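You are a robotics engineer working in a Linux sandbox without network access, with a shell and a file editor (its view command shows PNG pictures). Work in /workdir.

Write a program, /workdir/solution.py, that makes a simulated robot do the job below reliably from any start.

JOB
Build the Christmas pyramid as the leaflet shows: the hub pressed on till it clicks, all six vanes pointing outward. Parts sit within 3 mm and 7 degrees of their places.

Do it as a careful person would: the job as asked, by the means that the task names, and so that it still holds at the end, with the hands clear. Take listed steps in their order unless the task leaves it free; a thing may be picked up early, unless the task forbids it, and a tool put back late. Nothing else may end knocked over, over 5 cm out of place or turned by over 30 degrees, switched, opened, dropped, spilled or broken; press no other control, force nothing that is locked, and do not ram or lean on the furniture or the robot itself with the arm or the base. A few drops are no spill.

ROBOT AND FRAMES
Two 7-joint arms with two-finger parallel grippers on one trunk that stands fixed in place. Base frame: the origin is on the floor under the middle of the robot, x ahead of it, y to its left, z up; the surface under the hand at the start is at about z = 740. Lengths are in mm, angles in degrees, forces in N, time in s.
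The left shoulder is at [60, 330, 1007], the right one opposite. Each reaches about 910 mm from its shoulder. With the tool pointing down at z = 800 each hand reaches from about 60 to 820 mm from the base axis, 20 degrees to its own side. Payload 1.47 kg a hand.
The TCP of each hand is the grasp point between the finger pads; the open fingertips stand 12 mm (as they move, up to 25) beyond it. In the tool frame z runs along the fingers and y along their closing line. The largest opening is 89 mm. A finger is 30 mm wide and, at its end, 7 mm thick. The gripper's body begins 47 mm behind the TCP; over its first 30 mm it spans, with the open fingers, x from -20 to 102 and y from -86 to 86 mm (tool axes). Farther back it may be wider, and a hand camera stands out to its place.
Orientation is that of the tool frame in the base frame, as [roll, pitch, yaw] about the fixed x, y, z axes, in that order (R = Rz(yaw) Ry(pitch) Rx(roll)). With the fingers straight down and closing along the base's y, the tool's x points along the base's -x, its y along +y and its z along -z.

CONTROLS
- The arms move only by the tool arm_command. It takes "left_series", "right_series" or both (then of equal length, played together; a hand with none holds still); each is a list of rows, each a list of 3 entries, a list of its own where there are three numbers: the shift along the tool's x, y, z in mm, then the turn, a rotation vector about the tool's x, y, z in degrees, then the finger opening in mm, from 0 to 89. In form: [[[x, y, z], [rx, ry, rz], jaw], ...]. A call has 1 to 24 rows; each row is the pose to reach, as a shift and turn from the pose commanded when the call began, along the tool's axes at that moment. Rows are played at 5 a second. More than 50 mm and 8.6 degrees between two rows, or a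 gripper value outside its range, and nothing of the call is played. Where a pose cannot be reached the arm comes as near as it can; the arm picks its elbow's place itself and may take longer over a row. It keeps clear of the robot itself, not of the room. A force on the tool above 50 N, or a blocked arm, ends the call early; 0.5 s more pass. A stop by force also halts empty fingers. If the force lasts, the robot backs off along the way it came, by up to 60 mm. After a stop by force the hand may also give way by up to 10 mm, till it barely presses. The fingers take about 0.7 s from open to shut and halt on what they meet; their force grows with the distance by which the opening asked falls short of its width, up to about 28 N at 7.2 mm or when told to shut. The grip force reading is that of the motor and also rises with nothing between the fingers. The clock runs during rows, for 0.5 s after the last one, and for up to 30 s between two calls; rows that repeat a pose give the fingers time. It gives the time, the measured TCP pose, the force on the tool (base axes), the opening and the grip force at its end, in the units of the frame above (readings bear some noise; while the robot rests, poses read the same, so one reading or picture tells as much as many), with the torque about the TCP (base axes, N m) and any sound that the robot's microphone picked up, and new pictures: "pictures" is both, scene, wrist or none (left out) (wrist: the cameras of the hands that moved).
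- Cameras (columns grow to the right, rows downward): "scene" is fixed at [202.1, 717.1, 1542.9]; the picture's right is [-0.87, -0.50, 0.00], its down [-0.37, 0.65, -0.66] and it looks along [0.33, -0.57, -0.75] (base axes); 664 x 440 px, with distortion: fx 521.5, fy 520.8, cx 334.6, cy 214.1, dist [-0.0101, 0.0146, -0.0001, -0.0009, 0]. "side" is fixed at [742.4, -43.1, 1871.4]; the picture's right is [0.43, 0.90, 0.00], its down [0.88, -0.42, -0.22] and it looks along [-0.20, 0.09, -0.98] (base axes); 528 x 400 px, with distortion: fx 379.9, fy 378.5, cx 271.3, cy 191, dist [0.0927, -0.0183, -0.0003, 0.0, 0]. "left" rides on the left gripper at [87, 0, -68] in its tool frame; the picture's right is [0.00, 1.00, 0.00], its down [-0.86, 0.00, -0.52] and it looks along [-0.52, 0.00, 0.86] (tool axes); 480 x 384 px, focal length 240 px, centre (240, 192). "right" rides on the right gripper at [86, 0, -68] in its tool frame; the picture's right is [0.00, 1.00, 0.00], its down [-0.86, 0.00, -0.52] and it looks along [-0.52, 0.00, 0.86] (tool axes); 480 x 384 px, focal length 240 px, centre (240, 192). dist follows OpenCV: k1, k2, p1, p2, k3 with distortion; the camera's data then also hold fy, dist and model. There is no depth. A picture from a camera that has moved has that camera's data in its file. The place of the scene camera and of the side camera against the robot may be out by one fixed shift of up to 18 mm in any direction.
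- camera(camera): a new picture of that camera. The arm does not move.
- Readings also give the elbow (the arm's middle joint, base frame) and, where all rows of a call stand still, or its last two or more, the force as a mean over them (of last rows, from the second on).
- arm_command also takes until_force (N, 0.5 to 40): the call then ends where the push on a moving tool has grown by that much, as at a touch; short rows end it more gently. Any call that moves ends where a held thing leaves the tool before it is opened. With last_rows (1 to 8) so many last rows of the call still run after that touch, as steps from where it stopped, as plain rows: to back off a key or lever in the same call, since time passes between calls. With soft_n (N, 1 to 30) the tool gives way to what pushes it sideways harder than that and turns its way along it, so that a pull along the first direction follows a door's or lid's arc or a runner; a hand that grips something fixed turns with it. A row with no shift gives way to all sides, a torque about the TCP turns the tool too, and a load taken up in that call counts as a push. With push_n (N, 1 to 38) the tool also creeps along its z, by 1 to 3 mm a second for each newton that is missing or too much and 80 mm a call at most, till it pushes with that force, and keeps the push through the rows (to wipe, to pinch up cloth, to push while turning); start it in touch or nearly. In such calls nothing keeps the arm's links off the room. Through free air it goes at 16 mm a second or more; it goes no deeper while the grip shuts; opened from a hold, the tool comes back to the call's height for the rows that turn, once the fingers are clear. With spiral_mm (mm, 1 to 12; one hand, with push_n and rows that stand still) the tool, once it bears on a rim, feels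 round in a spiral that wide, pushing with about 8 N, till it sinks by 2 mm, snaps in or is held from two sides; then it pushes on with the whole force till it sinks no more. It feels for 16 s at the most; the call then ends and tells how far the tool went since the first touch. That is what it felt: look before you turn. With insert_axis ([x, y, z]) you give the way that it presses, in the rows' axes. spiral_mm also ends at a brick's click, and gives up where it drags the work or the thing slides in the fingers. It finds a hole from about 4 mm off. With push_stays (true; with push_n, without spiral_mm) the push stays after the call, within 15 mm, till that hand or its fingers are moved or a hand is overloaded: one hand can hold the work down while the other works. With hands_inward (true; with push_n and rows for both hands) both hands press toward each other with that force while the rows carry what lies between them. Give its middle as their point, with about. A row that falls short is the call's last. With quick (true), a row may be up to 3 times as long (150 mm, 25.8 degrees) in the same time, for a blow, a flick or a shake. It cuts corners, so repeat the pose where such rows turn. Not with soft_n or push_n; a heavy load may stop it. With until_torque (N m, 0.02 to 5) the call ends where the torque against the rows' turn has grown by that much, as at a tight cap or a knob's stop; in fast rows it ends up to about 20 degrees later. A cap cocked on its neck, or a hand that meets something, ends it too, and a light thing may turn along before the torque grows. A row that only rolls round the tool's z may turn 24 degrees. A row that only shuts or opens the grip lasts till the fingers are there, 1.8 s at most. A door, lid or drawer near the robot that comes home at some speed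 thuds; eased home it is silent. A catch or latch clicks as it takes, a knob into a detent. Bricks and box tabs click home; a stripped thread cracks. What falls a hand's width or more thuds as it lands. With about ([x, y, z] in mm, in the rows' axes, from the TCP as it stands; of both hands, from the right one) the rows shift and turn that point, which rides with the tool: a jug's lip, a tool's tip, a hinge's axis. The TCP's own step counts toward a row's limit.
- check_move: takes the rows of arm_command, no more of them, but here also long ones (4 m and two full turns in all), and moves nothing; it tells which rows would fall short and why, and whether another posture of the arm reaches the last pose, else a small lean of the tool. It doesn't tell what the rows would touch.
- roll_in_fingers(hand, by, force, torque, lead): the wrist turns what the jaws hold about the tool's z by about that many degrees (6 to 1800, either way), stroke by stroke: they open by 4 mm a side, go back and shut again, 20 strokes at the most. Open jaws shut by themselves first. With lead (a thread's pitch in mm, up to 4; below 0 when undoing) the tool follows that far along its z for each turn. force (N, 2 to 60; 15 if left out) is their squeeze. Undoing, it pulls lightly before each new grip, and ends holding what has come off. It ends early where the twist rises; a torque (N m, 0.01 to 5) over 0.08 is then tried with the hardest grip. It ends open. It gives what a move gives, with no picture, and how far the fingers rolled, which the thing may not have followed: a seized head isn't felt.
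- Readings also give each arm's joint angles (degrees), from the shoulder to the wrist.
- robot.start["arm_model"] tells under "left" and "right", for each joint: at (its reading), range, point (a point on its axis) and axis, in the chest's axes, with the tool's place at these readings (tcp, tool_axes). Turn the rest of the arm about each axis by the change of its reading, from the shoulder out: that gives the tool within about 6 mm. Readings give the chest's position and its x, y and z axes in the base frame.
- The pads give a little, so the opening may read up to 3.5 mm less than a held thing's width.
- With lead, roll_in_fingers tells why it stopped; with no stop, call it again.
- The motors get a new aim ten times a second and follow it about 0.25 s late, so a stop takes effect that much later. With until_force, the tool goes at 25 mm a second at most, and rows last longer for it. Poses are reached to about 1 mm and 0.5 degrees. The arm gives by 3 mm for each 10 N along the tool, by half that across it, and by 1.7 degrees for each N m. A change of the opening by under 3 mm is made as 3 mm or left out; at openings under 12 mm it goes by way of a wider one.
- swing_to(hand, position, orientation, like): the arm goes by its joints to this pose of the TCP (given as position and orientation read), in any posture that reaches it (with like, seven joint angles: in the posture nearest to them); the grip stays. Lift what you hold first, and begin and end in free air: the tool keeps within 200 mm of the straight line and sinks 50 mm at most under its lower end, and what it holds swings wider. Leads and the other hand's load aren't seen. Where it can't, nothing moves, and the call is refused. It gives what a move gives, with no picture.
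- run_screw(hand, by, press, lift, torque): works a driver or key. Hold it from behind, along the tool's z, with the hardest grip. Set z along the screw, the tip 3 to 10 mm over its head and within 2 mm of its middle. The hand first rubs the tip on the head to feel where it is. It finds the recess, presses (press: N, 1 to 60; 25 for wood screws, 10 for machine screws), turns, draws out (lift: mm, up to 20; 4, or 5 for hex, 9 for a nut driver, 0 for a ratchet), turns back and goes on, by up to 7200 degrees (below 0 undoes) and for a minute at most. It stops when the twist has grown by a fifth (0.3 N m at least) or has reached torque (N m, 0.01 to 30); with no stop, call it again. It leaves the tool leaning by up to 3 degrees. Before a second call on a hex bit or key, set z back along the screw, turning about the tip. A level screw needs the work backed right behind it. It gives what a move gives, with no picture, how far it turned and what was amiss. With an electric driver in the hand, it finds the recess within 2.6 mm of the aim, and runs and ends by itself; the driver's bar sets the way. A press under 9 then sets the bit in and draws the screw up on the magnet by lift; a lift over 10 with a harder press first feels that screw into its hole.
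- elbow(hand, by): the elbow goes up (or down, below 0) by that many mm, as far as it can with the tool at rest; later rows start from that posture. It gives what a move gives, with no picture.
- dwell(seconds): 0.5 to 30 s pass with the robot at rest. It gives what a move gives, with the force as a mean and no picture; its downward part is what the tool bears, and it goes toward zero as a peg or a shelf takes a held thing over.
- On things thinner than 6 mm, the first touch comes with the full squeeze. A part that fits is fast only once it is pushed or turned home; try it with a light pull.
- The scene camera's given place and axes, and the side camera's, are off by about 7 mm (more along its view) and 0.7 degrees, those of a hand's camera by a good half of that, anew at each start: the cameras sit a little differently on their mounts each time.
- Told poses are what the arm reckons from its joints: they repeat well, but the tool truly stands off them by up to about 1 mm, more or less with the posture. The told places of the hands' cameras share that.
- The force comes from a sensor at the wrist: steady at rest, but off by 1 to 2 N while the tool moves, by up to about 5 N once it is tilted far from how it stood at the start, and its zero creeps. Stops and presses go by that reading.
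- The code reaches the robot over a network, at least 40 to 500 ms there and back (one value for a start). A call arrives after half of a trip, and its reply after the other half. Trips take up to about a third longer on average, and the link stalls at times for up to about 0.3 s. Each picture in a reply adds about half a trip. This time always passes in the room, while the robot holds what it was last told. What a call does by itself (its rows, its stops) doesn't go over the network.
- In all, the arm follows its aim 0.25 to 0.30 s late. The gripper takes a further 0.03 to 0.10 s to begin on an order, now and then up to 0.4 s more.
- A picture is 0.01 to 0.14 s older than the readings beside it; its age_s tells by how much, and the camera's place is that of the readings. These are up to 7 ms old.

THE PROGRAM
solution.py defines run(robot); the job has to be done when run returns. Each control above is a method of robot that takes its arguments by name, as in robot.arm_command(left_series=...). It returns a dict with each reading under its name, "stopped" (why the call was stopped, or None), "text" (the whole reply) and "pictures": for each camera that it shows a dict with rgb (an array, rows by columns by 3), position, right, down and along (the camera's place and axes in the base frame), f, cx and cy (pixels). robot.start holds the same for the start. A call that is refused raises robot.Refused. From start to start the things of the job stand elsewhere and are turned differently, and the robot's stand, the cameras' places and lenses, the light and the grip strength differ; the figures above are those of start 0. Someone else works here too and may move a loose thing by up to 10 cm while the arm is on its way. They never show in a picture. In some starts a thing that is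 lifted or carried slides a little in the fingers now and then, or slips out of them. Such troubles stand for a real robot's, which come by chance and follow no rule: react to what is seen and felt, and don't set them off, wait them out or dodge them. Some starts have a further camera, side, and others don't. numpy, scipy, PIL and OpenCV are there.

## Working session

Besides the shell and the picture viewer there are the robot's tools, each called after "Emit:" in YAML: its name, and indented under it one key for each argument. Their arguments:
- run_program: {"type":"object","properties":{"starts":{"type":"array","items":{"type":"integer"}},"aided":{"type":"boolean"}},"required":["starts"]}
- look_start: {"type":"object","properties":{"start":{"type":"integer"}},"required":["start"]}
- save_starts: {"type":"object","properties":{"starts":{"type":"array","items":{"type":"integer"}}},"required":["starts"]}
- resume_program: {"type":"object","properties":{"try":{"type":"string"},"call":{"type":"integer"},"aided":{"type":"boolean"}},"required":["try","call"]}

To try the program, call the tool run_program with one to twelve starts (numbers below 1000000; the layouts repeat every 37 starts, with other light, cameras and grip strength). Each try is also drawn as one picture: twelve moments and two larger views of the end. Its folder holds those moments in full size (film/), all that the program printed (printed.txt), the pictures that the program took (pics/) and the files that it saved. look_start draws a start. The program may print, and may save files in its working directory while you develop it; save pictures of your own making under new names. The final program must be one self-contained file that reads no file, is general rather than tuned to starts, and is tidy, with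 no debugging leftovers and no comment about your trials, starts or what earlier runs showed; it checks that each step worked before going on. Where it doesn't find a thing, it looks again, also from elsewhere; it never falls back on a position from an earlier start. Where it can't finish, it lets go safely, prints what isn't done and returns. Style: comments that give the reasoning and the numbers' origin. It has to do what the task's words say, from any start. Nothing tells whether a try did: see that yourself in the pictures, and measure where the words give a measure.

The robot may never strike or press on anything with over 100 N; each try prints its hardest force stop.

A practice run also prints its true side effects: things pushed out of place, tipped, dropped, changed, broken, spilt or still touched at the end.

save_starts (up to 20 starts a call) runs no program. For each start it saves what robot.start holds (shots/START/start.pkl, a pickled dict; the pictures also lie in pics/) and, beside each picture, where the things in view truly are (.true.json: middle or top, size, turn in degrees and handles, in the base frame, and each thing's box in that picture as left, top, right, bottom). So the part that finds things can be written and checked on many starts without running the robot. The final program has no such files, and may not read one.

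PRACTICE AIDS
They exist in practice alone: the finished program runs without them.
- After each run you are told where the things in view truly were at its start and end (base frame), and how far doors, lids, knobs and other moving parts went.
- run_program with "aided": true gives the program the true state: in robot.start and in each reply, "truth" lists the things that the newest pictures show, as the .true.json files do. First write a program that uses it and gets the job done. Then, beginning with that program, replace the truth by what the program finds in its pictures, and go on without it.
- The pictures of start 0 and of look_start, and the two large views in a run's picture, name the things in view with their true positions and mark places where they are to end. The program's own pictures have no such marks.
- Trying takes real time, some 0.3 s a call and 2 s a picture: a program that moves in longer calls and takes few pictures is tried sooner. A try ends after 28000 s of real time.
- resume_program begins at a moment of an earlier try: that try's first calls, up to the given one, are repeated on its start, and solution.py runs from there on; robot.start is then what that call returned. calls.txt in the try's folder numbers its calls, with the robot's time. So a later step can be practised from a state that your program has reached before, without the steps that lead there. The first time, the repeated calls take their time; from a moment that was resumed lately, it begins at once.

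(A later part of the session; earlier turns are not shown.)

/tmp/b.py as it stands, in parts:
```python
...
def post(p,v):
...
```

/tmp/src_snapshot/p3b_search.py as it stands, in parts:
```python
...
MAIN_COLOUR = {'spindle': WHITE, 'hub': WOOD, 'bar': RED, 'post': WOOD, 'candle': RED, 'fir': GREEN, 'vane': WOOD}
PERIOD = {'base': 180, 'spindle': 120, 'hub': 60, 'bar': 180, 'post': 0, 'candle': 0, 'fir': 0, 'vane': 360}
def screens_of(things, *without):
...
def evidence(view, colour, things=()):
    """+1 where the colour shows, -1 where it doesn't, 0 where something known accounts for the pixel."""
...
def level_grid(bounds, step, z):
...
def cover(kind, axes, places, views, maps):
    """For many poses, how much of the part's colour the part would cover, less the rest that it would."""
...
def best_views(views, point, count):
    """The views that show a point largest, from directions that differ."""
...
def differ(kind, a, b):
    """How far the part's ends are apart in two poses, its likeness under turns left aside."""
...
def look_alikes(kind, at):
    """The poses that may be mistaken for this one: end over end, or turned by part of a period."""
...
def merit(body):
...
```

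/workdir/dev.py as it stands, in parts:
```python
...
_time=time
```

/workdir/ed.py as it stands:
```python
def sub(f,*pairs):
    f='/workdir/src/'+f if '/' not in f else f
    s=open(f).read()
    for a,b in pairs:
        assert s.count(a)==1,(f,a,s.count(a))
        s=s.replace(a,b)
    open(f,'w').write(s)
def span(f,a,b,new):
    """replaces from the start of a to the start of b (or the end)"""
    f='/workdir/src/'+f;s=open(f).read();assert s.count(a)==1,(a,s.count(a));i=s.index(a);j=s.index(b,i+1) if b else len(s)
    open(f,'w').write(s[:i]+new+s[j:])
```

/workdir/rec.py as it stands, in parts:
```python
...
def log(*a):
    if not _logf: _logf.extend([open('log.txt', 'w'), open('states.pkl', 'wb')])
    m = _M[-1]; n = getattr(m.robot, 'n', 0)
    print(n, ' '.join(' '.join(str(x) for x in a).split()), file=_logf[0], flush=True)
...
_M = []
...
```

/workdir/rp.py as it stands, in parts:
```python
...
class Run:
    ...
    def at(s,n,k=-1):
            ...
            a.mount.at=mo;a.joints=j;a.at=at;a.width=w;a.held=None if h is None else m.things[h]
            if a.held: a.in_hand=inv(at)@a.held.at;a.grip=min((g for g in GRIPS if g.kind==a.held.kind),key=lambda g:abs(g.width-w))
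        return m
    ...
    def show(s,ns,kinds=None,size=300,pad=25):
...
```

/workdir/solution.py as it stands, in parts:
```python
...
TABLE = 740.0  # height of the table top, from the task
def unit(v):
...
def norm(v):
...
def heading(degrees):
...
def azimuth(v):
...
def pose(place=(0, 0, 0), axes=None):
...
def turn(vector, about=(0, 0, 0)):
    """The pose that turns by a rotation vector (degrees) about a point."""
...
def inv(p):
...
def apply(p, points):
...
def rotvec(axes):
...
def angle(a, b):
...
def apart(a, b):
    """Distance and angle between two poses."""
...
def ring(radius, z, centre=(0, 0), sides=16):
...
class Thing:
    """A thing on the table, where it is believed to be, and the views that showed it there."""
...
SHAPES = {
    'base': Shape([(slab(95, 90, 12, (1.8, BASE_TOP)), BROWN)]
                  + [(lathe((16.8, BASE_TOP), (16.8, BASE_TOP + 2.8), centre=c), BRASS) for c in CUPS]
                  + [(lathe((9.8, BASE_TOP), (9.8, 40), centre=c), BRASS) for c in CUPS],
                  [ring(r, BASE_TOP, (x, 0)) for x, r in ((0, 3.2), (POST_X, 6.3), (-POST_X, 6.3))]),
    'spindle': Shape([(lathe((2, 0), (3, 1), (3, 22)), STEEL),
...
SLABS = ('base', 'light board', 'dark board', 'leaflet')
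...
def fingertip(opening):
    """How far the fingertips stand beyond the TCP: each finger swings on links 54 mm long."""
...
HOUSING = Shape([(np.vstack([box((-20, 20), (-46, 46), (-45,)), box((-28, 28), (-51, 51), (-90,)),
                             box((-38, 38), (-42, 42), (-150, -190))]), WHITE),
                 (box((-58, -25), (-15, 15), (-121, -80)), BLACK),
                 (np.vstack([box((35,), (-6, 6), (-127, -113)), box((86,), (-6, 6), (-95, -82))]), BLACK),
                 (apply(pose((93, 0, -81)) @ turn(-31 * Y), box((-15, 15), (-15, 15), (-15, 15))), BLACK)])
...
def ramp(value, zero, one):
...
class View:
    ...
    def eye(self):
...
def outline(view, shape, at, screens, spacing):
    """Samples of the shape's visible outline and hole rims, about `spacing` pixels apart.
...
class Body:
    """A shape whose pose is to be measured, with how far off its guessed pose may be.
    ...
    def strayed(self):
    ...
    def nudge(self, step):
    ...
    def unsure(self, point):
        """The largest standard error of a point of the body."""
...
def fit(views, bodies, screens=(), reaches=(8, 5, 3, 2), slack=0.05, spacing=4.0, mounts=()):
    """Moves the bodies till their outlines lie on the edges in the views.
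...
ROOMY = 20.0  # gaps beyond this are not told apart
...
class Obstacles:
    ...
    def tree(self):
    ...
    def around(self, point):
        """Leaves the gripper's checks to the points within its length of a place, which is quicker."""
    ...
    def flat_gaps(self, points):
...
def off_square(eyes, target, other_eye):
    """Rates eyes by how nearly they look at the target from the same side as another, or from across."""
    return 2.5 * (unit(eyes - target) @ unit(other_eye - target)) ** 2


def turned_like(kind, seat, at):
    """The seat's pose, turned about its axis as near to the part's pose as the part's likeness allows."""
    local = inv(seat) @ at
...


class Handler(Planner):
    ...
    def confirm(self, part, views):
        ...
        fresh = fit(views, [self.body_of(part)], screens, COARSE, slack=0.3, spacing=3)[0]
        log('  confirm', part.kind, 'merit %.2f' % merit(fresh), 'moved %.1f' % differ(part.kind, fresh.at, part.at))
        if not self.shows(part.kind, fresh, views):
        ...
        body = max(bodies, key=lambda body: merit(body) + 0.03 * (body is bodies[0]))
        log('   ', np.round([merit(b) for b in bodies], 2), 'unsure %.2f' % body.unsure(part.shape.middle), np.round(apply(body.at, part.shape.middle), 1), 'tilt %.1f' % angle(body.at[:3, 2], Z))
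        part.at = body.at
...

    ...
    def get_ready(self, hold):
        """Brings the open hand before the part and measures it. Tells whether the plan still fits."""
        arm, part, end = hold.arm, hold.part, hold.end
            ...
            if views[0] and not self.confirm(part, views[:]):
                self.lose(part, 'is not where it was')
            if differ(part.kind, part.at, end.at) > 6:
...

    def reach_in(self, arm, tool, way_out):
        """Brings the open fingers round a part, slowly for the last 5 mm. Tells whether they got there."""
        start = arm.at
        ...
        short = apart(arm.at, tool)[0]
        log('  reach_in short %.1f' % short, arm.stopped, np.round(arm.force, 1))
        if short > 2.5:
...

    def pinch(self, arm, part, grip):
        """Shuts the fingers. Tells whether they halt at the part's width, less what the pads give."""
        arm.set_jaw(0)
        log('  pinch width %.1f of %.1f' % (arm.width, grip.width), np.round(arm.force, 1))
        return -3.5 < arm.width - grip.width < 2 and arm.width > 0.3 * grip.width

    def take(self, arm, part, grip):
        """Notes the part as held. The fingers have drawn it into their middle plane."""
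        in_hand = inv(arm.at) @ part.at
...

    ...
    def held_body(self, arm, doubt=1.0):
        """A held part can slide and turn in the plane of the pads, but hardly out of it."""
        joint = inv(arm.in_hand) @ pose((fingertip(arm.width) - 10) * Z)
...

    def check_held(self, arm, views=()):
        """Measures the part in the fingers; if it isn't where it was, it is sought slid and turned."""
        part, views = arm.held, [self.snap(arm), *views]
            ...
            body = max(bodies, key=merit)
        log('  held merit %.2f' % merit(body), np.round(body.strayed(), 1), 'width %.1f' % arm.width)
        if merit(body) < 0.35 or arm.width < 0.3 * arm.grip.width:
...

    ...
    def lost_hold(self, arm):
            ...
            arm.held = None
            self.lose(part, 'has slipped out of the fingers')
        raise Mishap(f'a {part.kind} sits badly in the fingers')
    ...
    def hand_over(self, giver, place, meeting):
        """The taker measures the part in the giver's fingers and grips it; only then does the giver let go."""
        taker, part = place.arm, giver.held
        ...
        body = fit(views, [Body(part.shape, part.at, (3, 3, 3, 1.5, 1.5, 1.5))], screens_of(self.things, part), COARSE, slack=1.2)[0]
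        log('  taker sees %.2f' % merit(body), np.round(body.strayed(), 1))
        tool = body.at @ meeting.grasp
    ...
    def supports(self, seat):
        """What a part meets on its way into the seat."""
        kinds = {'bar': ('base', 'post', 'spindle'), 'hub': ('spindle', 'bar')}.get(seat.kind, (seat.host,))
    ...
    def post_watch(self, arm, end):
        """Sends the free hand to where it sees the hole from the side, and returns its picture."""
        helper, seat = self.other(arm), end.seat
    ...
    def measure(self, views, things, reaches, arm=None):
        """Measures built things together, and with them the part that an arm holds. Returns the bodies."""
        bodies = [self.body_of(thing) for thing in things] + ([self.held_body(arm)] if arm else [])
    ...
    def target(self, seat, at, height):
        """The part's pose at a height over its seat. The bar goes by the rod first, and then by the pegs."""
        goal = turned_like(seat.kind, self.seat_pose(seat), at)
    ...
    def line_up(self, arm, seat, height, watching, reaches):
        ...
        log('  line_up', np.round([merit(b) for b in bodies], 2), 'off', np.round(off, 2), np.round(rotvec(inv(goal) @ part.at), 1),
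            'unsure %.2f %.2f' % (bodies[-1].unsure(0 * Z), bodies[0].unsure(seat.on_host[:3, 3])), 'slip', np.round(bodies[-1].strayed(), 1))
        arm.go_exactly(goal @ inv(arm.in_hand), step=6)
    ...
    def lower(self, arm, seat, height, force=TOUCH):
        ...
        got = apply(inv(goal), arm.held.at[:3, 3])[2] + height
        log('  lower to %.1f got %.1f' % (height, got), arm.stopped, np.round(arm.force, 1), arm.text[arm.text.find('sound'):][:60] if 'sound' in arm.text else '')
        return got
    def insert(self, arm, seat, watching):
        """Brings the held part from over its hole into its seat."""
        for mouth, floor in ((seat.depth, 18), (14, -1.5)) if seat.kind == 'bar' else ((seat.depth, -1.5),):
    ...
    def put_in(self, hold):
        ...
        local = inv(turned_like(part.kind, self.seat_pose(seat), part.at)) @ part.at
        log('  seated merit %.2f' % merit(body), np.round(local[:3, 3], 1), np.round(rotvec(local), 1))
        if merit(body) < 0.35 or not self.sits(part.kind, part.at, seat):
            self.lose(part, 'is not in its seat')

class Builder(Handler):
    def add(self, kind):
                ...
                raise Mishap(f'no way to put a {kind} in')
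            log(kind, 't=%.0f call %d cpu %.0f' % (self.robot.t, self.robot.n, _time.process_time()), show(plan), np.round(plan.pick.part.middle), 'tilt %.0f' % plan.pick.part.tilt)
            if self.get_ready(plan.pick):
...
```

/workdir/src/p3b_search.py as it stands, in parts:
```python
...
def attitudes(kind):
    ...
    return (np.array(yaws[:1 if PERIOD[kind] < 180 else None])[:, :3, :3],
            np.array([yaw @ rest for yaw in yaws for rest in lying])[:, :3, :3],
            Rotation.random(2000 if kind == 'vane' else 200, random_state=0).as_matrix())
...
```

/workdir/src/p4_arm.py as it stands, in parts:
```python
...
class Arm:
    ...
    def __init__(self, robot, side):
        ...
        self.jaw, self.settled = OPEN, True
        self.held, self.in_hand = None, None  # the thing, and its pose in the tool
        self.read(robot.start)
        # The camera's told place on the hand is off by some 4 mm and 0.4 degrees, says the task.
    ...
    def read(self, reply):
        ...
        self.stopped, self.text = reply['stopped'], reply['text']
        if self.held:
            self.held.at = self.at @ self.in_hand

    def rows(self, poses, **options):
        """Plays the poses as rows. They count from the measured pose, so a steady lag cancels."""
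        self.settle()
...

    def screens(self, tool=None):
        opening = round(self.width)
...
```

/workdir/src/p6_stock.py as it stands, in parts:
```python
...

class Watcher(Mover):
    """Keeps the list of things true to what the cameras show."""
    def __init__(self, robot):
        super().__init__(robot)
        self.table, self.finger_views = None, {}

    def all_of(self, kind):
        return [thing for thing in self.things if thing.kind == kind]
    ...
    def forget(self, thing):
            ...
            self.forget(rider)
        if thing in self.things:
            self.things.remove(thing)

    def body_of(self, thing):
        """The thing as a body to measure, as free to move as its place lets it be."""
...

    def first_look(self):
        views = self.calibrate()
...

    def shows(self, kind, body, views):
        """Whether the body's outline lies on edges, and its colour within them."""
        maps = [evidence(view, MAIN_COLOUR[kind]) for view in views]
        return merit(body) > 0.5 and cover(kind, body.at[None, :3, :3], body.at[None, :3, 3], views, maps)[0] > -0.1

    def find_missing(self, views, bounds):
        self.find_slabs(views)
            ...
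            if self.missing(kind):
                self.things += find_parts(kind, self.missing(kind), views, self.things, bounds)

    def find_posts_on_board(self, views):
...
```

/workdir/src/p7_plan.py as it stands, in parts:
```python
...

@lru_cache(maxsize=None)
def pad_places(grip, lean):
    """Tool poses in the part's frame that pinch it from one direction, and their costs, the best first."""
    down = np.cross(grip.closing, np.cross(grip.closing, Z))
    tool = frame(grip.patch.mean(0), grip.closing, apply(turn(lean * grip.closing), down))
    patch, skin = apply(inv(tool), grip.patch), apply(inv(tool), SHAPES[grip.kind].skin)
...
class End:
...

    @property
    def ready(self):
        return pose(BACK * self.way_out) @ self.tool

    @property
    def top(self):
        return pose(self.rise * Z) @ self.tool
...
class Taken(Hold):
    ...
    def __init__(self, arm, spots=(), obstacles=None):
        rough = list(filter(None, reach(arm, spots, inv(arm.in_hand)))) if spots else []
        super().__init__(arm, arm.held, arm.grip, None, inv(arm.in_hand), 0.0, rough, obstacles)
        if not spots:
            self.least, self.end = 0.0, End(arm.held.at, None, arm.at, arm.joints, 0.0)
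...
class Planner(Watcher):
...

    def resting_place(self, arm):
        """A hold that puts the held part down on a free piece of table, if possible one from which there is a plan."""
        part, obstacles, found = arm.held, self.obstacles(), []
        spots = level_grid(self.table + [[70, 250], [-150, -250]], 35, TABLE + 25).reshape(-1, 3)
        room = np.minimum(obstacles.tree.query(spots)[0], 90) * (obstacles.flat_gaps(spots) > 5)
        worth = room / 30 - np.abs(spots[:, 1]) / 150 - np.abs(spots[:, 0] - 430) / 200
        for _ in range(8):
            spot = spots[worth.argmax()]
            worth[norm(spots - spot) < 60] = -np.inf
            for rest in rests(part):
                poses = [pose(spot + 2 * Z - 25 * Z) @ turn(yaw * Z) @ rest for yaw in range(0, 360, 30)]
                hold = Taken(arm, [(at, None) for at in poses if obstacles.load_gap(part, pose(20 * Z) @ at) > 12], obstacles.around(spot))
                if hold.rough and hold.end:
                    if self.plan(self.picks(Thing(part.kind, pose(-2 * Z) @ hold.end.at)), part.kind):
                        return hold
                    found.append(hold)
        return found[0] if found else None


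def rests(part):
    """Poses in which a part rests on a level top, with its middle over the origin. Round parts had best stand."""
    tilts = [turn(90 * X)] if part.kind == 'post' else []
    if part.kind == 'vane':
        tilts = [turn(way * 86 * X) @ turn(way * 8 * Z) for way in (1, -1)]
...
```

```bash
cd /workdir; python - <<'E'
import sys;sys.path.insert(0,'.')
from ed import *
span('p7_plan.py',"    def resting_place(self",None,'''    def resting_place(self, arm):
        """A hold that puts the held part down on free table, if possible where there is a plan for it."""
        part, obstacles, found = arm.held, self.obstacles(), []
        spots = level_grid(self.table + [[70, 250], [-150, -250]], 35, TABLE + 25).reshape(-1, 3)
        room = np.minimum(obstacles.tree.query(spots)[0], 90) * (obstacles.flat_gaps(spots) > 5)
        # Both arms reach best some 430 mm ahead, in the middle.
        worth = room / 30 - np.abs(spots[:, 1]) / 150 - np.abs(spots[:, 0] - 430) / 200
        for _ in range(8):
            spot = spots[worth.argmax()]
            worth[norm(spots - spot) < 60] = -np.inf
            for tilt in [np.eye(4)] * (part.kind != 'vane') + lying(part.kind):
                points = apply(tilt, part.shape.points)
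                rest = pose(-np.r_[points[:, :2].mean(0), points[:, 2].min()]) @ tilt
                poses = [pose((*spot[:2], TABLE + 2)) @ turn(yaw * Z) @ rest for yaw in range(0, 360, 30)]
                poses = [spun for at in poses if obstacles.load_gap(part, pose(15 * Z) @ at) > 12 for spun in at @ spins(part.kind)]
                hold = Taken(arm, [(at, None) for at in poses], obstacles.around(spot))
                if hold.rough and hold.end:
                    if self.plan(self.picks(Thing(part.kind, pose(-2 * Z) @ hold.end.at)), part.kind):
                        return hold
                    found.append(hold)
        return found[0] if found else None

''')
sub('p3b_search.py',("""@lru_cache(maxsize=None)
def attitudes(kind):
    \"\"\"Orientations to try for a part: upright ones, lying ones, and random ones for all the rest.\"\"\"
    lying = [turn(-8 * Y) @ turn(way * 86 * X) for way in (1, -1)] if kind == 'vane' else [turn(90 * X)]
""","""def lying(kind):
    \"\"\"How a part is turned when it lies on its side, as follows from its outline.\"\"\"
    if kind == 'vane':
        return [turn(-7 * Y) @ turn(roll * X) for roll in (-86, 94)]
    return [turn({'fir': 95, 'spindle': 107}.get(kind, 90) * X)]


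@lru_cache(maxsize=None)
def attitudes(kind):
    \"\"\"Orientations to try for a part: upright ones, lying ones, and random ones for all the rest.\"\"\"
"""),("for rest in lying])","for rest in lying(kind)])"))
sub('p7_plan.py',("""        super().__init__(arm, arm.held, arm.grip, None, inv(arm.in_hand), 0.0, rough, obstacles)
        if not spots:""","""        super().__init__(arm, arm.held, arm.grip, arm.hold.lean, inv(arm.in_hand), 0.0, rough, obstacles)
        if obstacles is None:"""),("arm.held, arm.grip, arm.hold.lean","arm.held, arm.hold.grip, arm.hold.lean"))
sub('p4_arm.py',("        self.held, self.in_hand = None, None  # the thing, and its pose in the tool\n",
 "        self.held, self.in_hand, self.hold = None, None, None  # the thing, its pose in the tool, and the plan for it\n"),
 ("""        if self.held:
            self.held.at = self.at @ self.in_hand
""","""        if self.held:
            self.held.at = self.at @ self.in_hand
        if self.stopped or 'sound' in self.text or 'click' in self.text: log('   !', self.side, self.stopped, [l for l in self.text.split('\\n') if not l.startswith(('left', 'right', 'chest', 't:'))])
"""),
("""    def screens(self, tool=None):""","""    @property
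    def emptied(self):
        \"\"\"Whether the fingers have shut further than the part lets them.\"\"\"
        return self.width < 0.35 * self.hold.grip.width

    def screens(self, tool=None):"""))
sub('p6_stock.py',("""    def shows(self, kind, body, views):
        \"\"\"Whether the body's outline lies on edges, and its colour within them.\"\"\"
        maps = [evidence(view, MAIN_COLOUR[kind]) for view in views]
        return merit(body) > 0.5 and cover(kind, body.at[None, :3, :3], body.at[None, :3, 3], views, maps)[0] > -0.1
""","""    def shows(self, kind, body, views, least=0.5):
        \"\"\"Whether the body's outline lies on edges, and its colour within them.\"\"\"
        return merit(body) > least and coloured(kind, body.at, views) > -0.1

    def review(self, views, bounds):
        \"\"\"Forgets the things within bounds that the views show to be gone. Tells whether there were any.\"\"\"
        count = len(self.things)
        for thing in [thing for thing in self.things if thing.kind != 'leaflet' and within(thing.middle, bounds)]:
            near = best_views(views, thing.middle, 3)
            others = [other for other in self.things if other is not thing]
            if not near or thing not in self.things or any(thing is arm.held for arm in self.arms):
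                continue
            if thing.kind in SLABS or coloured(thing.kind, thing.at, near, others) < -0.3:
                body = fit(near, [self.body_of(thing)], screens_of(others), (6, 4, 2), slack=0.5, spacing=6)[0]
                log('  review', thing.kind, 'support %.2f length %.0f' % (body.support, body.length))
                if body.support < 0.35 and body.length > (400 if thing.kind in SLABS else 40):
                    self.forget(thing)
        return len(self.things) < count
"""),
("""        if thing in self.things:
            self.things.remove(thing)
""","""        if thing in self.things:
            self.things.remove(thing)
            self.last_seen = thing.middle
"""),
("        self.table, self.finger_views = None, {}\n","        self.table, self.finger_views = None, {}\n        self.last_seen = None  # where a thing was that has gone\n"),
("    def find_missing(self, views, bounds):","    def find_missing(self, views, bounds, top=TABLE + 60):"),
("views, self.things, bounds)\n","views, self.things, bounds, top)\n"),
("""class Watcher(Mover):""",'''def coloured(kind, at, views, things=()):
    return cover(kind, at[None, :3, :3], at[None, :3, 3], views, [evidence(view, MAIN_COLOUR[kind], things) for view in views])[0]


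def square_round(point, half):
    return point[:2] + [[-half], [half]]


def within(point, bounds):
    return ((point[:2] > bounds[0]) & (point[:2] < bounds[1])).all()


def eyes_round(target, distances, elevations, step=20):
    return np.array([target + distance * (np.cos(up) * heading(a) + np.sin(up) * Z)
                     for distance in distances for up in np.radians(elevations) for a in range(0, 360, step)])


class Watcher(Mover):'''),
("""    def first_look(self):""",'''    def look_round(self, target, count, distances, elevations, sights=None):
        """Pictures of a place from sides that differ, each by whichever free hand has the better view."""
        views, eyes = [], eyes_round(target, distances, elevations, 30)
        free = [arm for arm in self.arms if not arm.held]
        for _ in range(count):
            costs = norm(eyes - target) / 150
            for view in views:
                costs = costs + 4 * ramp(unit(eyes - target) @ unit(view.eye - target), 0.3, 1)
            arm = min(free, key=lambda arm: next(self.viewpoints(arm, eyes, target, costs, sights), (np.inf,))[0])
            if arm.jaw != OPEN:
                arm.set_jaw(OPEN)
            views += filter(None, [self.look_or_clear(arm, eyes, target, costs, sights=sights)])
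        return views

    def search(self, turn_):
        """Looks for what is missing: round where it was last seen, and then over the whole table."""
        def sought():
            return any(self.missing(kind) for kind in (*ORDER, 'base'))

        if self.last_seen is not None:
            spot, self.last_seen = np.r_[self.last_seen[:2], TABLE + 30], None
            views = self.look_round(spot, 4, (330, 400), (50, 65, 80))
            bounds = np.clip(square_round(spot, 200), *self.table)
            self.review(views, bounds)
            self.find_missing(views, bounds)
            if sought():
                self.find_missing(views, bounds, top=TABLE + 230)
        if sought():
            views = self.survey(shift=(40, -40, 80, -80)[turn_ % 4])
            self.review(views, self.table)
            self.find_missing(views, self.table)
        self.last_seen = None

    def first_look(self):'''))
E
cat > src/p8_skills.py <<'E'

# ---------------------------------------------------------------------------------------------
# Picking up, handing over, putting in
# ---------------------------------------------------------------------------------------------

TOUCH = 4.0  # a push of this much is a touch; the sensor errs by up to 2 N while the tool moves
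COARSE, FINE = (14, 9, 5, 3, 2), (5, 3, 2, 2)  # how far from the model's outline edges are sought, in pixels
# Where else to try a hole than where it is seen. The parts' chamfers catch it from about 1.2 mm off.
HOPS = [0 * Z] * 2 + [1.4 * heading(a) for a in (0, 180, 90, 270)] + [2.4 * heading(a) for a in (45, 225, 135, 315)]


def off_square(eyes, target, other_eye):
    """Rates eyes by how nearly they look at the target from the same side as another, or from across."""
    return 2.5 * (unit(eyes - target) @ unit(other_eye - target)) ** 2


def turned_like(kind, seat, at):
    """The seat's pose, turned about its axis as near to the part's pose as the part's likeness allows."""
    local = inv(seat) @ at
    yaw = np.degrees(np.arctan2(local[1, 0] - local[0, 1], local[0, 0] + local[1, 1]))
    period = PERIOD[kind]
    return seat @ turn((period * round(yaw / period) if period else yaw) * Z)


class Picker(Planner):
    """The moves that take a part into the fingers, each with the looks that go with it."""

    def lose(self, part, why):
        self.forget(part)
        raise Mishap(f'the {part.kind} {why}')

    def check_neighbours(self, views, place):
        if self.review(views, square_round(place, 180)):
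            raise Mishap('something is no longer where it was')

    def confirm(self, part, view):
        """Measures a loose part in a new view. Its older views count too, as long as they agree."""
        screens = screens_of(self.things, part)
        fresh = max((fit([view], [self.body_of(part)], screens, reaches, spacing=3)[0] for reaches in (FINE, COARSE)), key=merit)
        log('  confirm', part.kind, 'merit %.2f' % merit(fresh), 'moved %.1f' % differ(part.kind, fresh.at, part.at))
        if not self.shows(part.kind, fresh, [view], least=0.35):
            self.lose(part, 'is not where it was')
        agree = differ(part.kind, fresh.at, part.at) < 7
        part.views = [view] + part.views[:4] * int(agree)
        bodies = [fit(part.views, [self.body_of(Thing(part.kind, at))], screens, FINE, slack=0.6, spacing=3)[0]
                  for at in [fresh.at] + look_alikes(part.kind, fresh.at) * (not part.close)]
        # A look-alike has to be clearly better than the pose that earlier views have chosen.
        body = max(bodies, key=lambda body: merit(body) + 0.03 * (body is bodies[0]))
        log('   ', np.round([merit(b) for b in bodies], 2), 'unsure %.2f' % body.unsure(part.shape.middle), np.round(apply(body.at, part.shape.middle), 1), 'tilt %.1f' % angle(body.at[:3, 2], Z))
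        part.at = body.at

    def get_ready(self, hold):
        """Brings the open hand before the part and measures it. Tells whether the plan still fits."""
        arm, part, end = hold.arm, hold.part, hold.end
        part.at = end.at
        if arm.jaw != hold.grip.opening:
            arm.set_jaw(hold.grip.opening)
        self.make_room(arm, end.postures)
        if not part.close:
            eyes = eyes_round(part.middle, (130 + part.shape.radius,), (45, 65, 85))
            costs = 0.7 * off_square(eyes, part.middle, (end.ready @ arm.mount.at)[:3, 3])
            view = self.look_from(arm, eyes, part.middle, costs, sights=apply(part.at, part.shape.centres),
                                  hand_side=-0.7 * end.tool[:3, 0])
            if view:
                self.confirm(part, view)
                self.check_neighbours([view], part.middle)
        if differ(part.kind, part.at, end.at) < 6:
            self.travel(arm, end.postures[1], end.ready)
            self.confirm(part, self.snap(arm))
        part.close = True
        return (differ(part.kind, part.at, end.at) < 6
                and self.obstacles(part).hand_gap(part.at @ hold.grasp, hold.grip.opening) > -1)

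    @staticmethod
    def reach_in(arm, tool, way_out):
        """Brings the open fingers round a part, slowly for the last 5 mm. Tells whether they got there."""
        start = arm.at
        arm.move(pose(max((start - tool)[:3, 3] @ way_out - 5, 20) * way_out) @ tool)
        arm.move(pose(5 * way_out) @ tool, step=5, until_force=TOUCH + 2)
        if not arm.stopped:
            arm.move(tool, step=1.2, until_force=TOUCH)
        short = apart(arm.at, tool)[0]
        log('  reach_in short %.1f' % short, np.round(arm.force, 1))
        if short > 2.5:
            arm.move(start)
        elif arm.stopped:
            arm.shift(0.6 * way_out)
        return short <= 2.5

    @staticmethod
    def pinch(arm, grip):
        """Shuts the fingers. Tells whether they halt at the part's width, less what the pads give."""
        arm.set_jaw(0)
        log('  pinch width %.1f of %.1f' % (arm.width, grip.width), np.round(arm.force, 1))
        return max(grip.width - 3.5, 0.35 * grip.width) < arm.width < grip.width + 2.5

    @staticmethod
    def take(hold, part):
        """Notes the part as held. The fingers have drawn it into their middle plane."""
        arm = hold.arm
        in_hand = inv(arm.at) @ part.at
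        in_hand = pose(-apply(in_hand, hold.grip.patch.mean(0))[1] * Y) @ in_hand
        arm.held, arm.in_hand, arm.hold = part, in_hand, hold
        part.at, part.views, part.close, part.seat = arm.at @ in_hand, [], False, None

    def pick_up(self, hold):
        arm, part, end = hold.arm, hold.part, hold.end
        part.close, part.views = False, []
        if not self.reach_in(arm, part.at @ hold.grasp, end.way_out):
            raise Mishap(f'the fingers met something on their way to the {part.kind}')
        if not self.pinch(arm, hold.grip):
            self.let_go(arm, hold.grip.opening, end.way_out)
            raise Mishap(f'the fingers missed the {part.kind}')
        self.take(hold, part)
        arm.shift(20 * Z, step=4)
        arm.shift((end.rise - 20) * Z)
        self.check_held(arm)

    @staticmethod
    def let_go(arm, opening, way_out):
        arm.held = None
        arm.set_jaw(opening)
        arm.shift(BACK * way_out, step=8)

    @staticmethod
    def held_body(arm, doubt=1.0):
        """A held part can slide and turn in the plane of the pads, but hardly out of it."""
        joint = inv(arm.in_hand) @ pose((fingertip(arm.width) - 10) * Z)
        return Body(arm.held.shape, arm.held.at, doubt * np.array((2.5, 0.7, 2.5, 1.5, 5, 1.5)), joint)

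    def check_fingers(self, arm):
        if arm.emptied:
            part, arm.held = arm.held, None
            self.lose(part, 'has slipped out of the fingers')

    def check_held(self, arm, views=None):
        """Measures the part in the fingers; if it isn't where it was, it is sought slid and turned."""
        self.check_fingers(arm)
        views, screens = views or [self.snap(arm)], screens_of(self.things, arm.held)
        body = max((fit(views, [self.held_body(arm)], screens, reaches, slack=1.0)[0] for reaches in (FINE, COARSE)), key=merit)
        if merit(body) < 0.6:
            bodies = []
            for step in itertools.product((-6, 0, 6), (0,), (0, 7), (0,), (-30, -14, 0, 14, 30), (0,)):
                other = self.held_body(arm, 1.5)
                other.nudge(np.array(step))
                other.guess = other.at
                bodies += fit(views, [other], screens, (12, 7, 3, 2), slack=1.0, spacing=5)
            body = max([body, *bodies], key=lambda other: merit(other) + 0.12 * (other is body))
        log('  held merit %.2f' % merit(body), 'by %.1f' % differ(arm.held.kind, body.at, arm.held.at), np.round(body.strayed(), 1), 'width %.1f' % arm.width)
        if merit(body) > 0.35:
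            self.hold_at(arm, body.at)
        return merit(body) > 0.35

    @staticmethod
    def hold_at(arm, at):
        arm.held.at, arm.in_hand = at, inv(arm.at) @ at

    def hand_over(self, giver, place, meeting):
        """The taker measures the part in the giver's fingers and grips it; only then does the giver let go."""
        taker, part, grip = place.arm, giver.held, giver.hold.grip
        self.make_room(giver, meeting.postures[0])
        self.travel(giver, meeting.postures[0][0], meeting.tools[0][0])
        if taker.jaw != place.grip.opening:
            taker.set_jaw(place.grip.opening)
        self.travel(taker, meeting.postures[1][1], meeting.tools[1][1], others_yield=False)
        self.check_held(giver, [self.snap(giver), self.snap(taker)])
        if not self.hands_fit(giver.at, grip, part.at @ meeting.grasp, place.grip, 1.2):
            raise Mishap(f'the {part.kind} has slid, and the hands no longer fit round it')
        taker.move(part.at @ meeting.grasp @ pose(-40 * Z))
        # Now the part is measured as the taker reckons, which is not quite as the giver does.
        body = fit([self.snap(taker), self.snap(giver)], [Body(part.shape, part.at, (3, 3, 3, 1.5, 1.5, 1.5))],
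                   screens_of(self.things, part), COARSE, slack=1.2)[0]
        log('  taker sees %.2f' % merit(body), np.round(body.strayed(), 1))
        tool = body.at @ meeting.grasp
        taken = merit(body) > 0.35 and self.reach_in(taker, tool, -tool[:3, 2]) and self.pinch(taker, place.grip)
        leaver, opening = (giver, grip.release) if taken else (taker, place.grip.opening)
        if taken:
            giver.held, part.at = None, body.at
            self.take(place, part)
        if leaver.jaw != opening:
            leaver.set_jaw(opening)
        leaver.move(leaver.at @ pose(-30 * Z), step=6, rest=0)
        leaver.move(leaver.at @ pose((30 - STAND_OFF) * Z))
        if not taken:
            raise Mishap(f'the other hand did not get hold of the {part.kind}')
        self.check_held(taker, [self.snap(taker), self.snap(giver)])

    def lay_down(self, arm):
        """Puts the held part on the table, so that it can be taken another way."""
        part, hold = arm.held, self.resting_place(arm)
        if hold is None:
            raise Mishap(f'there is no room to put the {part.kind} down')
        log('  lay_down at', np.round(hold.end.at[:3, 3]))
        self.make_room(arm, hold.end.postures)
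        self.travel(arm, hold.end.postures[2], hold.end.top)
        self.check_held(arm)
        tool = hold.end.at @ inv(arm.in_hand)
        arm.move(pose(6 * Z) @ tool, step=6, until_force=TOUCH)
        if not arm.stopped:
            arm.move(pose(-5 * Z) @ tool, step=0.8, until_force=TOUCH - 1)
        self.let_go(arm, hold.grip.opening, hold.end.way_out)


class Fitter(Picker):
    """The moves that put a held part into its seat, while the free hand watches from the side."""

    def supports(self, seat):
        """What a part meets on its way into the seat."""
        kinds = {'bar': ('base', 'post', 'spindle'), 'hub': ('spindle', 'bar')}.get(seat.kind, (seat.host,))
        return [thing for kind in kinds for thing in self.built(kind)]

    def post_watch(self, arm, end):
        """Sends the free hand to where it sees the hole from the side, and returns its picture."""
        helper, seat = self.other(arm), end.seat
        mouth = end.at[:3, 3] + seat.depth * Z
        hover = pose((seat.depth + HOVER) * Z) @ end.tool
        eyes = eyes_round(mouth, (125, 170, 240), (20, 35, 50))
        costs = off_square(eyes, mouth, (hover @ arm.mount.at)[:3, 3]) + norm(eyes - mouth) / 70 + 0.8 * (unit(eyes - mouth)[:, 2] < 0.4)
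        sights = mouth + np.array([(0, 0, HOVER + 3), (0, 0, HOVER + 12), *(ring(5, 1, sides=4))])
        if helper.jaw != OPEN:
            helper.set_jaw(OPEN)
        return self.look_from(helper, eyes, mouth + 10 * Z, costs, sights=sights, keep_off=end.postures,
                              screens=[*arm.screens(hover), (HOUSING, hover)])

    def measure(self, views, things, reaches, arm=None):
        """Measures built things together, and with them the part that an arm holds. Returns the bodies."""
        bodies = [self.body_of(thing) for thing in things] + ([self.held_body(arm)] if arm else [])
        fit(views, bodies, screens_of(self.things, *things, arm and arm.held), reaches, slack=1.2, spacing=3)
        for thing, body in zip(things, bodies):
            if merit(body) > 0.35:
                self.update(thing, body.at)
        if arm and merit(bodies[-1]) > 0.35:
            self.hold_at(arm, bodies[-1].at)
        return bodies

    def both_views(self, arm):
        return [self.snap(arm)] + ([self.snap(self.other(arm))] if self.watching else [])

    def check_work(self, arm, seat, reaches):
        """Measures the held part together with what it goes into."""
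        self.check_fingers(arm)
        views = self.both_views(arm)
        bodies = self.measure(views, self.supports(seat), reaches, arm)
        log('  work', np.round([merit(b) for b in bodies], 2), 'unsure %.2f %.2f' % (bodies[-1].unsure(0 * Z), bodies[0].unsure(seat.on_host[:3, 3])),
            'slip', np.round(bodies[-1].strayed(), 1))
        if merit(bodies[-1]) < 0.5 and self.check_held(arm, views):
            self.measure(views, self.supports(seat), FINE, arm)
        distance, degrees = apart(inv(arm.in_hand), self.grasp)
        if distance > 6 or degrees > 7:
            raise Mishap(f'the {seat.kind} has slid in the fingers')

    def target(self, seat, at, height):
        """The part's pose at a height over its seat. The bar goes by the rod first, and then by the pegs."""
        goal = turned_like(seat.kind, self.seat_pose(seat), at)
        if seat.kind == 'bar':
            pegs = np.array([apply(post.at, 150 * Z) for post in self.built('post')])
            middle = apply(self.built('spindle')[0].at, 186 * Z) if height > 30 else pegs.mean(0)
            goal = turned_like('bar', pose((*middle[:2], goal[2, 3])) @ turn(azimuth(pegs[0] - pegs[1]) * Z), at)
        return goal @ pose(height * Z)

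    def height(self, arm, seat):
        return apply(inv(self.seat_pose(seat)), arm.held.at[:3, 3])[2]

    def line_up(self, arm, seat, height, hop=0 * Z):
        """Brings the part over its hole. Returns by how much it was off."""
        goal = self.target(seat, arm.held.at, height)
        off = apply(inv(goal), arm.held.at[:3, 3])
        log('  line_up off', np.round(off, 2), np.round(rotvec(inv(goal) @ arm.held.at), 1))
        arm.go_exactly(pose(hop) @ goal @ inv(arm.in_hand), step=4)
        return norm(off[:2])

    def lower(self, arm, seat, height, force=TOUCH):
        """Lowers the part by feel, at 5 mm a second, to a height over its seat."""
        arm.shift((height - self.height(arm, seat)) * self.seat_pose(seat)[:3, 2], step=1.0, until_force=force)
        log('  lower to %.1f got %.1f' % (height, self.height(arm, seat)), np.round(arm.force, 1))
        self.check_fingers(arm)

    def thread(self, arm, seat, mouth, floor):
        """Gets the part into the mouth of its hole and on toward the floor, both given as heights over the seat."""
        for attempt, hop in enumerate(HOPS):
            for _ in range(0 if attempt else 3):
                if self.line_up(arm, seat, mouth + 3) < 0.5:
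                    break
                self.check_work(arm, seat, FINE)
            if attempt:
                self.line_up(arm, seat, mouth + 3, hop)
            self.rest_force = arm.force
            self.lower(arm, seat, floor)
            self.check_work(arm, seat, FINE)
            log('  height %.1f' % self.height(arm, seat))
            if self.height(arm, seat) < mouth - 3.5:
                return
            arm.shift(4 * Z, step=2)
        raise Mishap(f'the {seat.kind} does not find its hole')

    def press(self, arm, seat, floor, force):
        """Gives way sideways, by the arm's 0.15 mm for each N, and then pushes on."""
        arm.shift(0.15 * (arm.force - self.rest_force) * (1, 1, 0))
        self.lower(arm, seat, floor, force)
        self.check_work(arm, seat, FINE)
        log('  height %.1f' % self.height(arm, seat))

    def insert(self, arm, seat):
        """Brings the held part from over its hole into its seat."""
        if seat.kind == 'bar':
            self.thread(arm, seat, seat.depth, 21)
            if self.height(arm, seat) > 24:
                self.press(arm, seat, 21, 15)
        self.thread(arm, seat, 16.4 if seat.kind == 'bar' else seat.depth, -1.5)
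        if seat.kind == 'hub':
            self.press(arm, seat, -15, 36)
        for force in (10, 20):
            if self.height(arm, seat) > 1.2:
                self.press(arm, seat, -4, force)

    def put_in(self, hold):
        arm, part, end, seat = hold.arm, hold.part, hold.end, hold.end.seat
        helper, host = self.other(arm), self.host(seat)
        view = self.post_watch(arm, end)
        if view:
            bodies = self.measure([view], self.supports(seat), COARSE)
            log('  host', np.round([merit(b) for b in bodies], 2), np.round(bodies[0].strayed(), 1), 'eye', np.round(view.eye - end.at[:3, 3]))
            self.check_neighbours([view], host.middle)
        stood = helper.at
        self.travel(arm, end.postures[2], end.top)
        if apart(helper.at, stood)[0] > 5 or not view:
            view = self.post_watch(arm, end)
        self.watching, self.grasp = bool(view), hold.grasp
        arm.move(self.target(seat, part.at, seat.depth + HOVER + 12) @ inv(arm.in_hand), step=10)
        self.check_work(arm, seat, COARSE)
        self.insert(arm, seat)
        part.seat = seat
        self.let_go(arm, hold.grip.release, end.way_out)
        self.check_seated(part, self.both_views(arm))

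    def check_seated(self, part, views):
        """Measures a part in its seat; where that leaves a doubt, the hands look from other sides too."""
        seat = part.seat
        for again in (False, True):
            if again:
                views = views + self.look_round(part.middle, 2, (150, 220), (25, 45, 65), apply(part.at, part.shape.centres))
            body = self.measure(views, [*self.supports(seat), part], FINE)[-1]
            local = inv(turned_like(part.kind, self.seat_pose(seat), part.at)) @ part.at
            log('  seated merit %.2f' % merit(body), np.round(local[:3, 3], 1), np.round(rotvec(local), 1))
            if merit(body) > 0.45 - 0.1 * again and self.sits(part.kind, part.at, seat):
                return
        self.lose(part, 'is not in its seat')


# ---------------------------------------------------------------------------------------------
# The job
# ---------------------------------------------------------------------------------------------

class Builder(Fitter):
    """Takes one step at a time, each chosen from how things then stand, so a mishap just leads to other steps."""

    def fetch(self, kind):
        """Picks up a part. Where none can go straight to a seat, one is fetched to be put down elsewhere."""
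        picks = [hold for part in self.all_of(kind) if not part.seat for hold in self.picks(part)]
        plan = self.plan(picks, kind)
        if plan:
            log(kind, 't=%.0f cpu %.0f' % (self.robot.t, _time.process_time()), show(plan), np.round(plan.pick.part.middle), 'tilt %.0f' % plan.pick.part.tilt)
        hold = plan.pick if plan else next((hold for hold in sorted(picks, key=lambda hold: hold.weakness + hold.least) if hold.end), None)
        if hold is None:
            raise Mishap(f'no {kind} can be gripped')
        self.trying = hold
        if self.get_ready(hold):
            self.pick_up(hold)

    def deliver(self, arm):
        self.check_fingers(arm)
        plan = self.plan_from_hand(arm)
        log(' deliver', plan and show(plan))
        if plan is None:
            self.lay_down(arm)
        elif plan.meeting:
            self.trying = plan.place
            self.hand_over(arm, plan.place, plan.meeting)
        else:
            self.put_in(plan.place)
            self.failed = []

    def back_off(self, arm):
        """Takes a hand out of a tight place: upward with a part, or else the roomiest way."""
        obstacles = self.obstacles()

        def gap(shift):
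            tool = pose(shift) @ arm.at
            return min(obstacles.hand_gap(tool, arm.width), obstacles.load_gap(arm.held, tool @ arm.in_hand) if arm.held else ROOMY)

        if gap(0 * Z) < 12:
            ways = [Z] if arm.held else [-arm.at[:3, 2], unit(Z - arm.at[:3, 2]), Z]
            arm.shift(BACK * max(ways, key=lambda way: sum(gap(way * far) for far in (5, 12, 25, BACK))), step=5)

    def recover(self):
        self.failed += filter(None, [self.trying])
        self.trying = None
        for arm in self.arms:
            if arm.held and arm.emptied:
                self.forget(arm.held)
                arm.held = None
            self.back_off(arm)
            if arm.held and not arm.emptied:
                self.check_held(arm)

    def undone(self):
        return [kind for kind in ORDER if len(self.built(kind)) < sum(seat.kind == kind for seat in SEATS)]

    def step(self):
        """Does the next thing that is due. Tells whether there is more to do."""
        holder = next((arm for arm in self.arms if arm.held), None)
        kind = next(iter(self.undone()), None)
        if holder:
            self.deliver(holder)
        elif kind is None:
            return False
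        elif self.last_seen is not None or self.missing('base') or self.missing(kind):
            self.searches += 1
            log('search', [k for k in SHAPES if self.missing(k)])
            self.search(self.searches)
            log(' found; missing', [k for k in SHAPES if self.missing(k)])
            if self.missing('base') or self.missing(kind):
                raise Mishap(f'the {"base" if self.missing("base") else kind} is not to be found')
        else:
            self.fetch(kind)
        return True

    def build(self):
        self.trying, self.searches, mishaps = None, 0, 0
        self.first_look()
        for _ in range(150):
            try:
                if not self.step():
                    break
            except Mishap as mishap:
                log('MISHAP', mishap)
                mishaps += 1
                if mishaps > 8:
                    break
                self.recover()
        print(len([t for t in self.things if t.seat]), 'seated;', mishaps, 'mishaps')


def run(robot):
    Builder(robot).build()
E
python - <<'E'
import sys;sys.path.insert(0,'/workdir')
from ed import *
sub('/workdir/rec.py',("    m = _M[-1]; n","    if not _M: return\n    m = _M[-1]; n"))
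sub('/workdir/rp.py',("a.grip=min((g for g in GRIPS if g.kind==a.held.kind),key=lambda g:abs(g.width-w))","a.hold=Hold(a,a.held,min((g for g in GRIPS if g.kind==a.held.kind),key=lambda g:abs(g.width-w)),0,inv(a.in_hand),0,[],None)"))
E
./mk.sh; cat fake.py; python -m pyflakes solution.py 2>/dev/null | head
```

```text
from dev import *
class Fake:
    class Refused(Exception): pass
    def __init__(s,start):
        s.start=start;s.state={k:v for k,v in start.items() if k not in('pictures','arm_model')};s.ch={a:Chain(start,a) for a in('left','right')};s.n=0;s.t=0;s.verbose=0
    def T(s,a): return pose(s.state[a+'_position'],Rotation.from_euler('xyz',s.state[a+'_orientation'],degrees=True).as_matrix())
    def set(s,a,T,like):
        q,c=s.ch[a].solve(T,like,30)
        if not np.isfinite(c[0]): print('FAKE: unreachable',a,T[:3,3])
        s.state[a+'_position']=T[:3,3].tolist();s.state[a+'_orientation']=Rotation.from_matrix(T[:3,:3]).as_euler('xyz',degrees=True).tolist();s.state[a+'_joint angles']=q[0].tolist()
    def swing_to(s,hand,position,orientation,like):
        s.t+=max(1.4,np.abs(np.array(like)-s.state[hand+'_joint angles']).max()/45)+.5;s.n+=1
        s.set(hand,pose(position,Rotation.from_euler('xyz',orientation,degrees=True).as_matrix()),like)
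        if s.verbose: print('swing',hand,np.round(position),np.round(like))
        return dict(s.state)
    def arm_command(s,**k):
        for a in('left','right'):
            if a+'_series' in k:
                r=k[a+'_series'][-1];s.set(a,s.T(a)@pose(r[0],turn(r[1])[:3,:3]),s.state[a+'_joint angles']);s.state[a+'_width']=r[2];s.t+=len(k[a+'_series'])/5+.8
        s.n+=1
        return dict(s.state)
    def camera(s,camera): s.t+=2;s.n+=1;return dict(pictures={camera:s.start['pictures'][camera]})
```

Emit:
run_program:
  starts: [22,2,9]

```text
start 22: the program ran to its end; ended at 846 s after 475 calls; force stops 0; side effects: none; picture: runs/012_start22/film.png
truly, at the start (base frame, mm): pyramid base middle [491.0, -101.0, 760.0], turned 140.0 degrees; platter spindle middle [546.0, 166.0, 838.0], turned -92.0 degrees; little fir middle [271.0, 209.0, 770.0], turned 22.0 degrees; little fir middle [224.0, -66.0, 770.0], turned -60.0 degrees; little fir middle [394.0, 351.0, 770.0], turned 9.0 degrees; turned post middle [459.0, 169.0, 822.0], turned -92.0 degrees; turned post middle [457.0, 109.0, 822.0], turned -92.0 degrees; red bridge bar middle [311.0, -47.0, 748.0], turned -100.0 degrees; red candle middle [351.0, 232.0, 781.0], turned -92.0 degrees; red candle middle [349.0, 172.0, 781.0], turned -92.0 degrees; red candle middle [347.0, 112.0, 781.0], turned -92.0 degrees; red candle middle [406.0, 230.0, 781.0], turned -92.0 degrees; wooden vane middle [703.0, -366.0, 749.0], turned -29.0 degrees; wooden vane middle [266.0, -384.0, 749.0], turned -51.0 degrees; wooden vane middle [533.0, -307.0, 768.0], turned -90.0 degrees; wooden vane middle [403.0, -437.0, 768.0], turned -90.0 degrees
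truly, at the end (base frame, mm): pyramid base middle [491.0, -101.0, 760.0], turned 140.0 degrees; platter spindle middle [491.0, -101.0, 839.0], turned -100.0 degrees; little fir middle [502.0, -132.0, 801.0], turned -176.0 degrees; little fir middle [512.0, -76.0, 801.0], turned -69.0 degrees; little fir middle [459.0, -95.0, 801.0], turned 167.0 degrees; turned post middle [434.0, -54.0, 824.0], turned -61.0 degrees; turned post middle [548.0, -148.0, 824.0], turned -114.0 degrees; red bridge bar middle [310.0, -27.0, 748.0], turned -118.0 degrees; red candle middle [351.0, 232.0, 781.0], turned -92.0 degrees; red candle middle [349.0, 172.0, 781.0], turned -92.0 degrees; red candle middle [347.0, 112.0, 781.0], turned -92.0 degrees; red candle middle [406.0, 230.0, 781.0], turned -92.0 degrees; wooden vane middle [703.0, -366.0, 749.0], turned -29.0 degrees; wooden vane middle [266.0, -384.0, 749.0], turned -51.0 degrees; wooden vane middle [533.0, -307.0, 768.0], turned -90.0 degrees; wooden vane middle [403.0, -437.0, 768.0], turned -90.0 degrees
6 seated; 9 mishaps

start 2: the program ran to its end; ended at 483 s after 284 calls; force stops 6, the hardest at 79 N; side effects: none; picture: runs/012_start2/film.png
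truly, at the start (base frame, mm): pyramid base middle [538.0, -6.0, 760.0], turned 158.0 degrees; platter spindle middle [644.0, 280.0, 833.0], turned 78.0 degrees; little fir middle [357.0, -134.0, 770.0], turned -145.0 degrees; little fir middle [347.0, 374.0, 770.0], turned -14.0 degrees; little fir middle [710.0, 190.0, 770.0], turned -10.0 degrees; turned post middle [483.0, 236.0, 822.0], turned -95.0 degrees; turned post middle [478.0, 176.0, 822.0], turned -95.0 degrees; red bridge bar middle [328.0, 32.0, 748.0], turned -64.0 degrees; red candle middle [379.0, 305.0, 781.0], turned -95.0 degrees; red candle middle [374.0, 245.0, 781.0], turned -95.0 degrees; red candle middle [368.0, 185.0, 781.0], turned -95.0 degrees; red candle middle [434.0, 300.0, 781.0], turned -95.0 degrees; wooden vane middle [453.0, -257.0, 768.0], turned -90.0 degrees; wooden vane middle [676.0, -417.0, 749.0], turned -171.0 degrees; wooden vane middle [583.0, -257.0, 768.0], turned -90.0 degrees; wooden vane middle [347.0, -404.0, 749.0], turned -136.0 degrees
truly, at the end (base frame, mm): pyramid base middle [508.0, -84.0, 760.0], turned 142.0 degrees; platter spindle middle [510.0, -84.0, 839.0], turned 27.0 degrees; little fir middle [644.0, -138.0, 751.0], turned -126.0 degrees; little fir middle [524.0, -113.0, 801.0], turned 69.0 degrees; little fir middle [527.0, -56.0, 801.0], turned -29.0 degrees; turned post middle [483.0, 236.0, 822.0], turned -95.0 degrees; turned post middle [478.0, 176.0, 822.0], turned -95.0 degrees; red bridge bar middle [328.0, 32.0, 748.0], turned -64.0 degrees; red candle middle [379.0, 305.0, 781.0], turned -95.0 degrees; red candle middle [374.0, 245.0, 781.0], turned -95.0 degrees; red candle middle [368.0, 185.0, 781.0], turned -95.0 degrees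; red candle middle [434.0, 300.0, 781.0], turned -95.0 degrees; wooden vane middle [527.0, -317.0, 768.0], turned -105.0 degrees; wooden vane middle [699.0, -424.0, 749.0], turned -150.0 degrees; wooden vane middle [652.0, -351.0, 768.0], turned -105.0 degrees; wooden vane middle [330.0, -405.0, 749.0], turned -122.0 degrees
3 seated; 9 mishaps

start 9: the program ran to its end; ended at 1101 s after 837 calls; force stops 0; side effects: pyramid candle is still touched; picture: runs/012_start9/film.png
truly, at the start (base frame, mm): pyramid base middle [485.0, 157.0, 760.0], turned -7.0 degrees; platter spindle middle [583.0, 531.0, 833.0], turned -68.0 degrees; little fir middle [352.0, 454.0, 770.0], turned -156.0 degrees; little fir middle [352.0, 346.0, 770.0], turned -116.0 degrees; little fir middle [654.0, 212.0, 770.0], turned -59.0 degrees; turned post middle [546.0, 410.0, 822.0], turned -81.0 degrees; turned post middle [556.0, 351.0, 822.0], turned -81.0 degrees; red bridge bar middle [330.0, 128.0, 748.0], turned 79.0 degrees; red candle middle [428.0, 452.0, 781.0], turned -81.0 degrees; red candle middle [438.0, 392.0, 781.0], turned -81.0 degrees; red candle middle [447.0, 333.0, 781.0], turned -81.0 degrees; red candle middle [482.0, 460.0, 781.0], turned -81.0 degrees; wooden vane middle [690.0, 100.0, 749.0], turned 85.0 degrees; wooden vane middle [379.0, -215.0, 749.0], turned 149.0 degrees; wooden vane middle [479.0, -97.0, 760.0], turned -33.0 degrees; wooden vane middle [434.0, -298.0, 749.0], turned 76.0 degrees
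truly, at the end (base frame, mm): pyramid base middle [434.0, 210.0, 760.0], turned -3.0 degrees; platter spindle middle [434.0, 210.0, 839.0], turned -65.0 degrees; little fir middle [437.0, 243.0, 801.0], turned -99.0 degrees; little fir middle [404.0, 196.0, 801.0], turned -144.0 degrees; little fir middle [461.0, 191.0, 801.0], turned -27.0 degrees; turned post middle [508.0, 206.0, 824.0], turned -136.0 degrees; turned post middle [360.0, 214.0, 824.0], turned -108.0 degrees; red bridge bar middle [434.0, 210.0, 892.0], turned 177.0 degrees; red candle middle [501.0, 270.0, 802.0], turned -57.0 degrees; red candle middle [374.0, 278.0, 802.0], turned -20.0 degrees; red candle middle [445.0, 336.0, 781.0], turned -81.0 degrees; red candle middle [495.0, 143.0, 802.0], turned 171.0 degrees; wooden vane middle [690.0, 100.0, 749.0], turned 85.0 degrees; wooden vane middle [379.0, -215.0, 749.0], turned 149.0 degrees; wooden vane middle [434.0, -298.0, 749.0], turned 76.0 degrees; wooden vane middle [812.0, -266.0, 749.0], turned -18.0 degrees
9 seated; 9 mishaps
```

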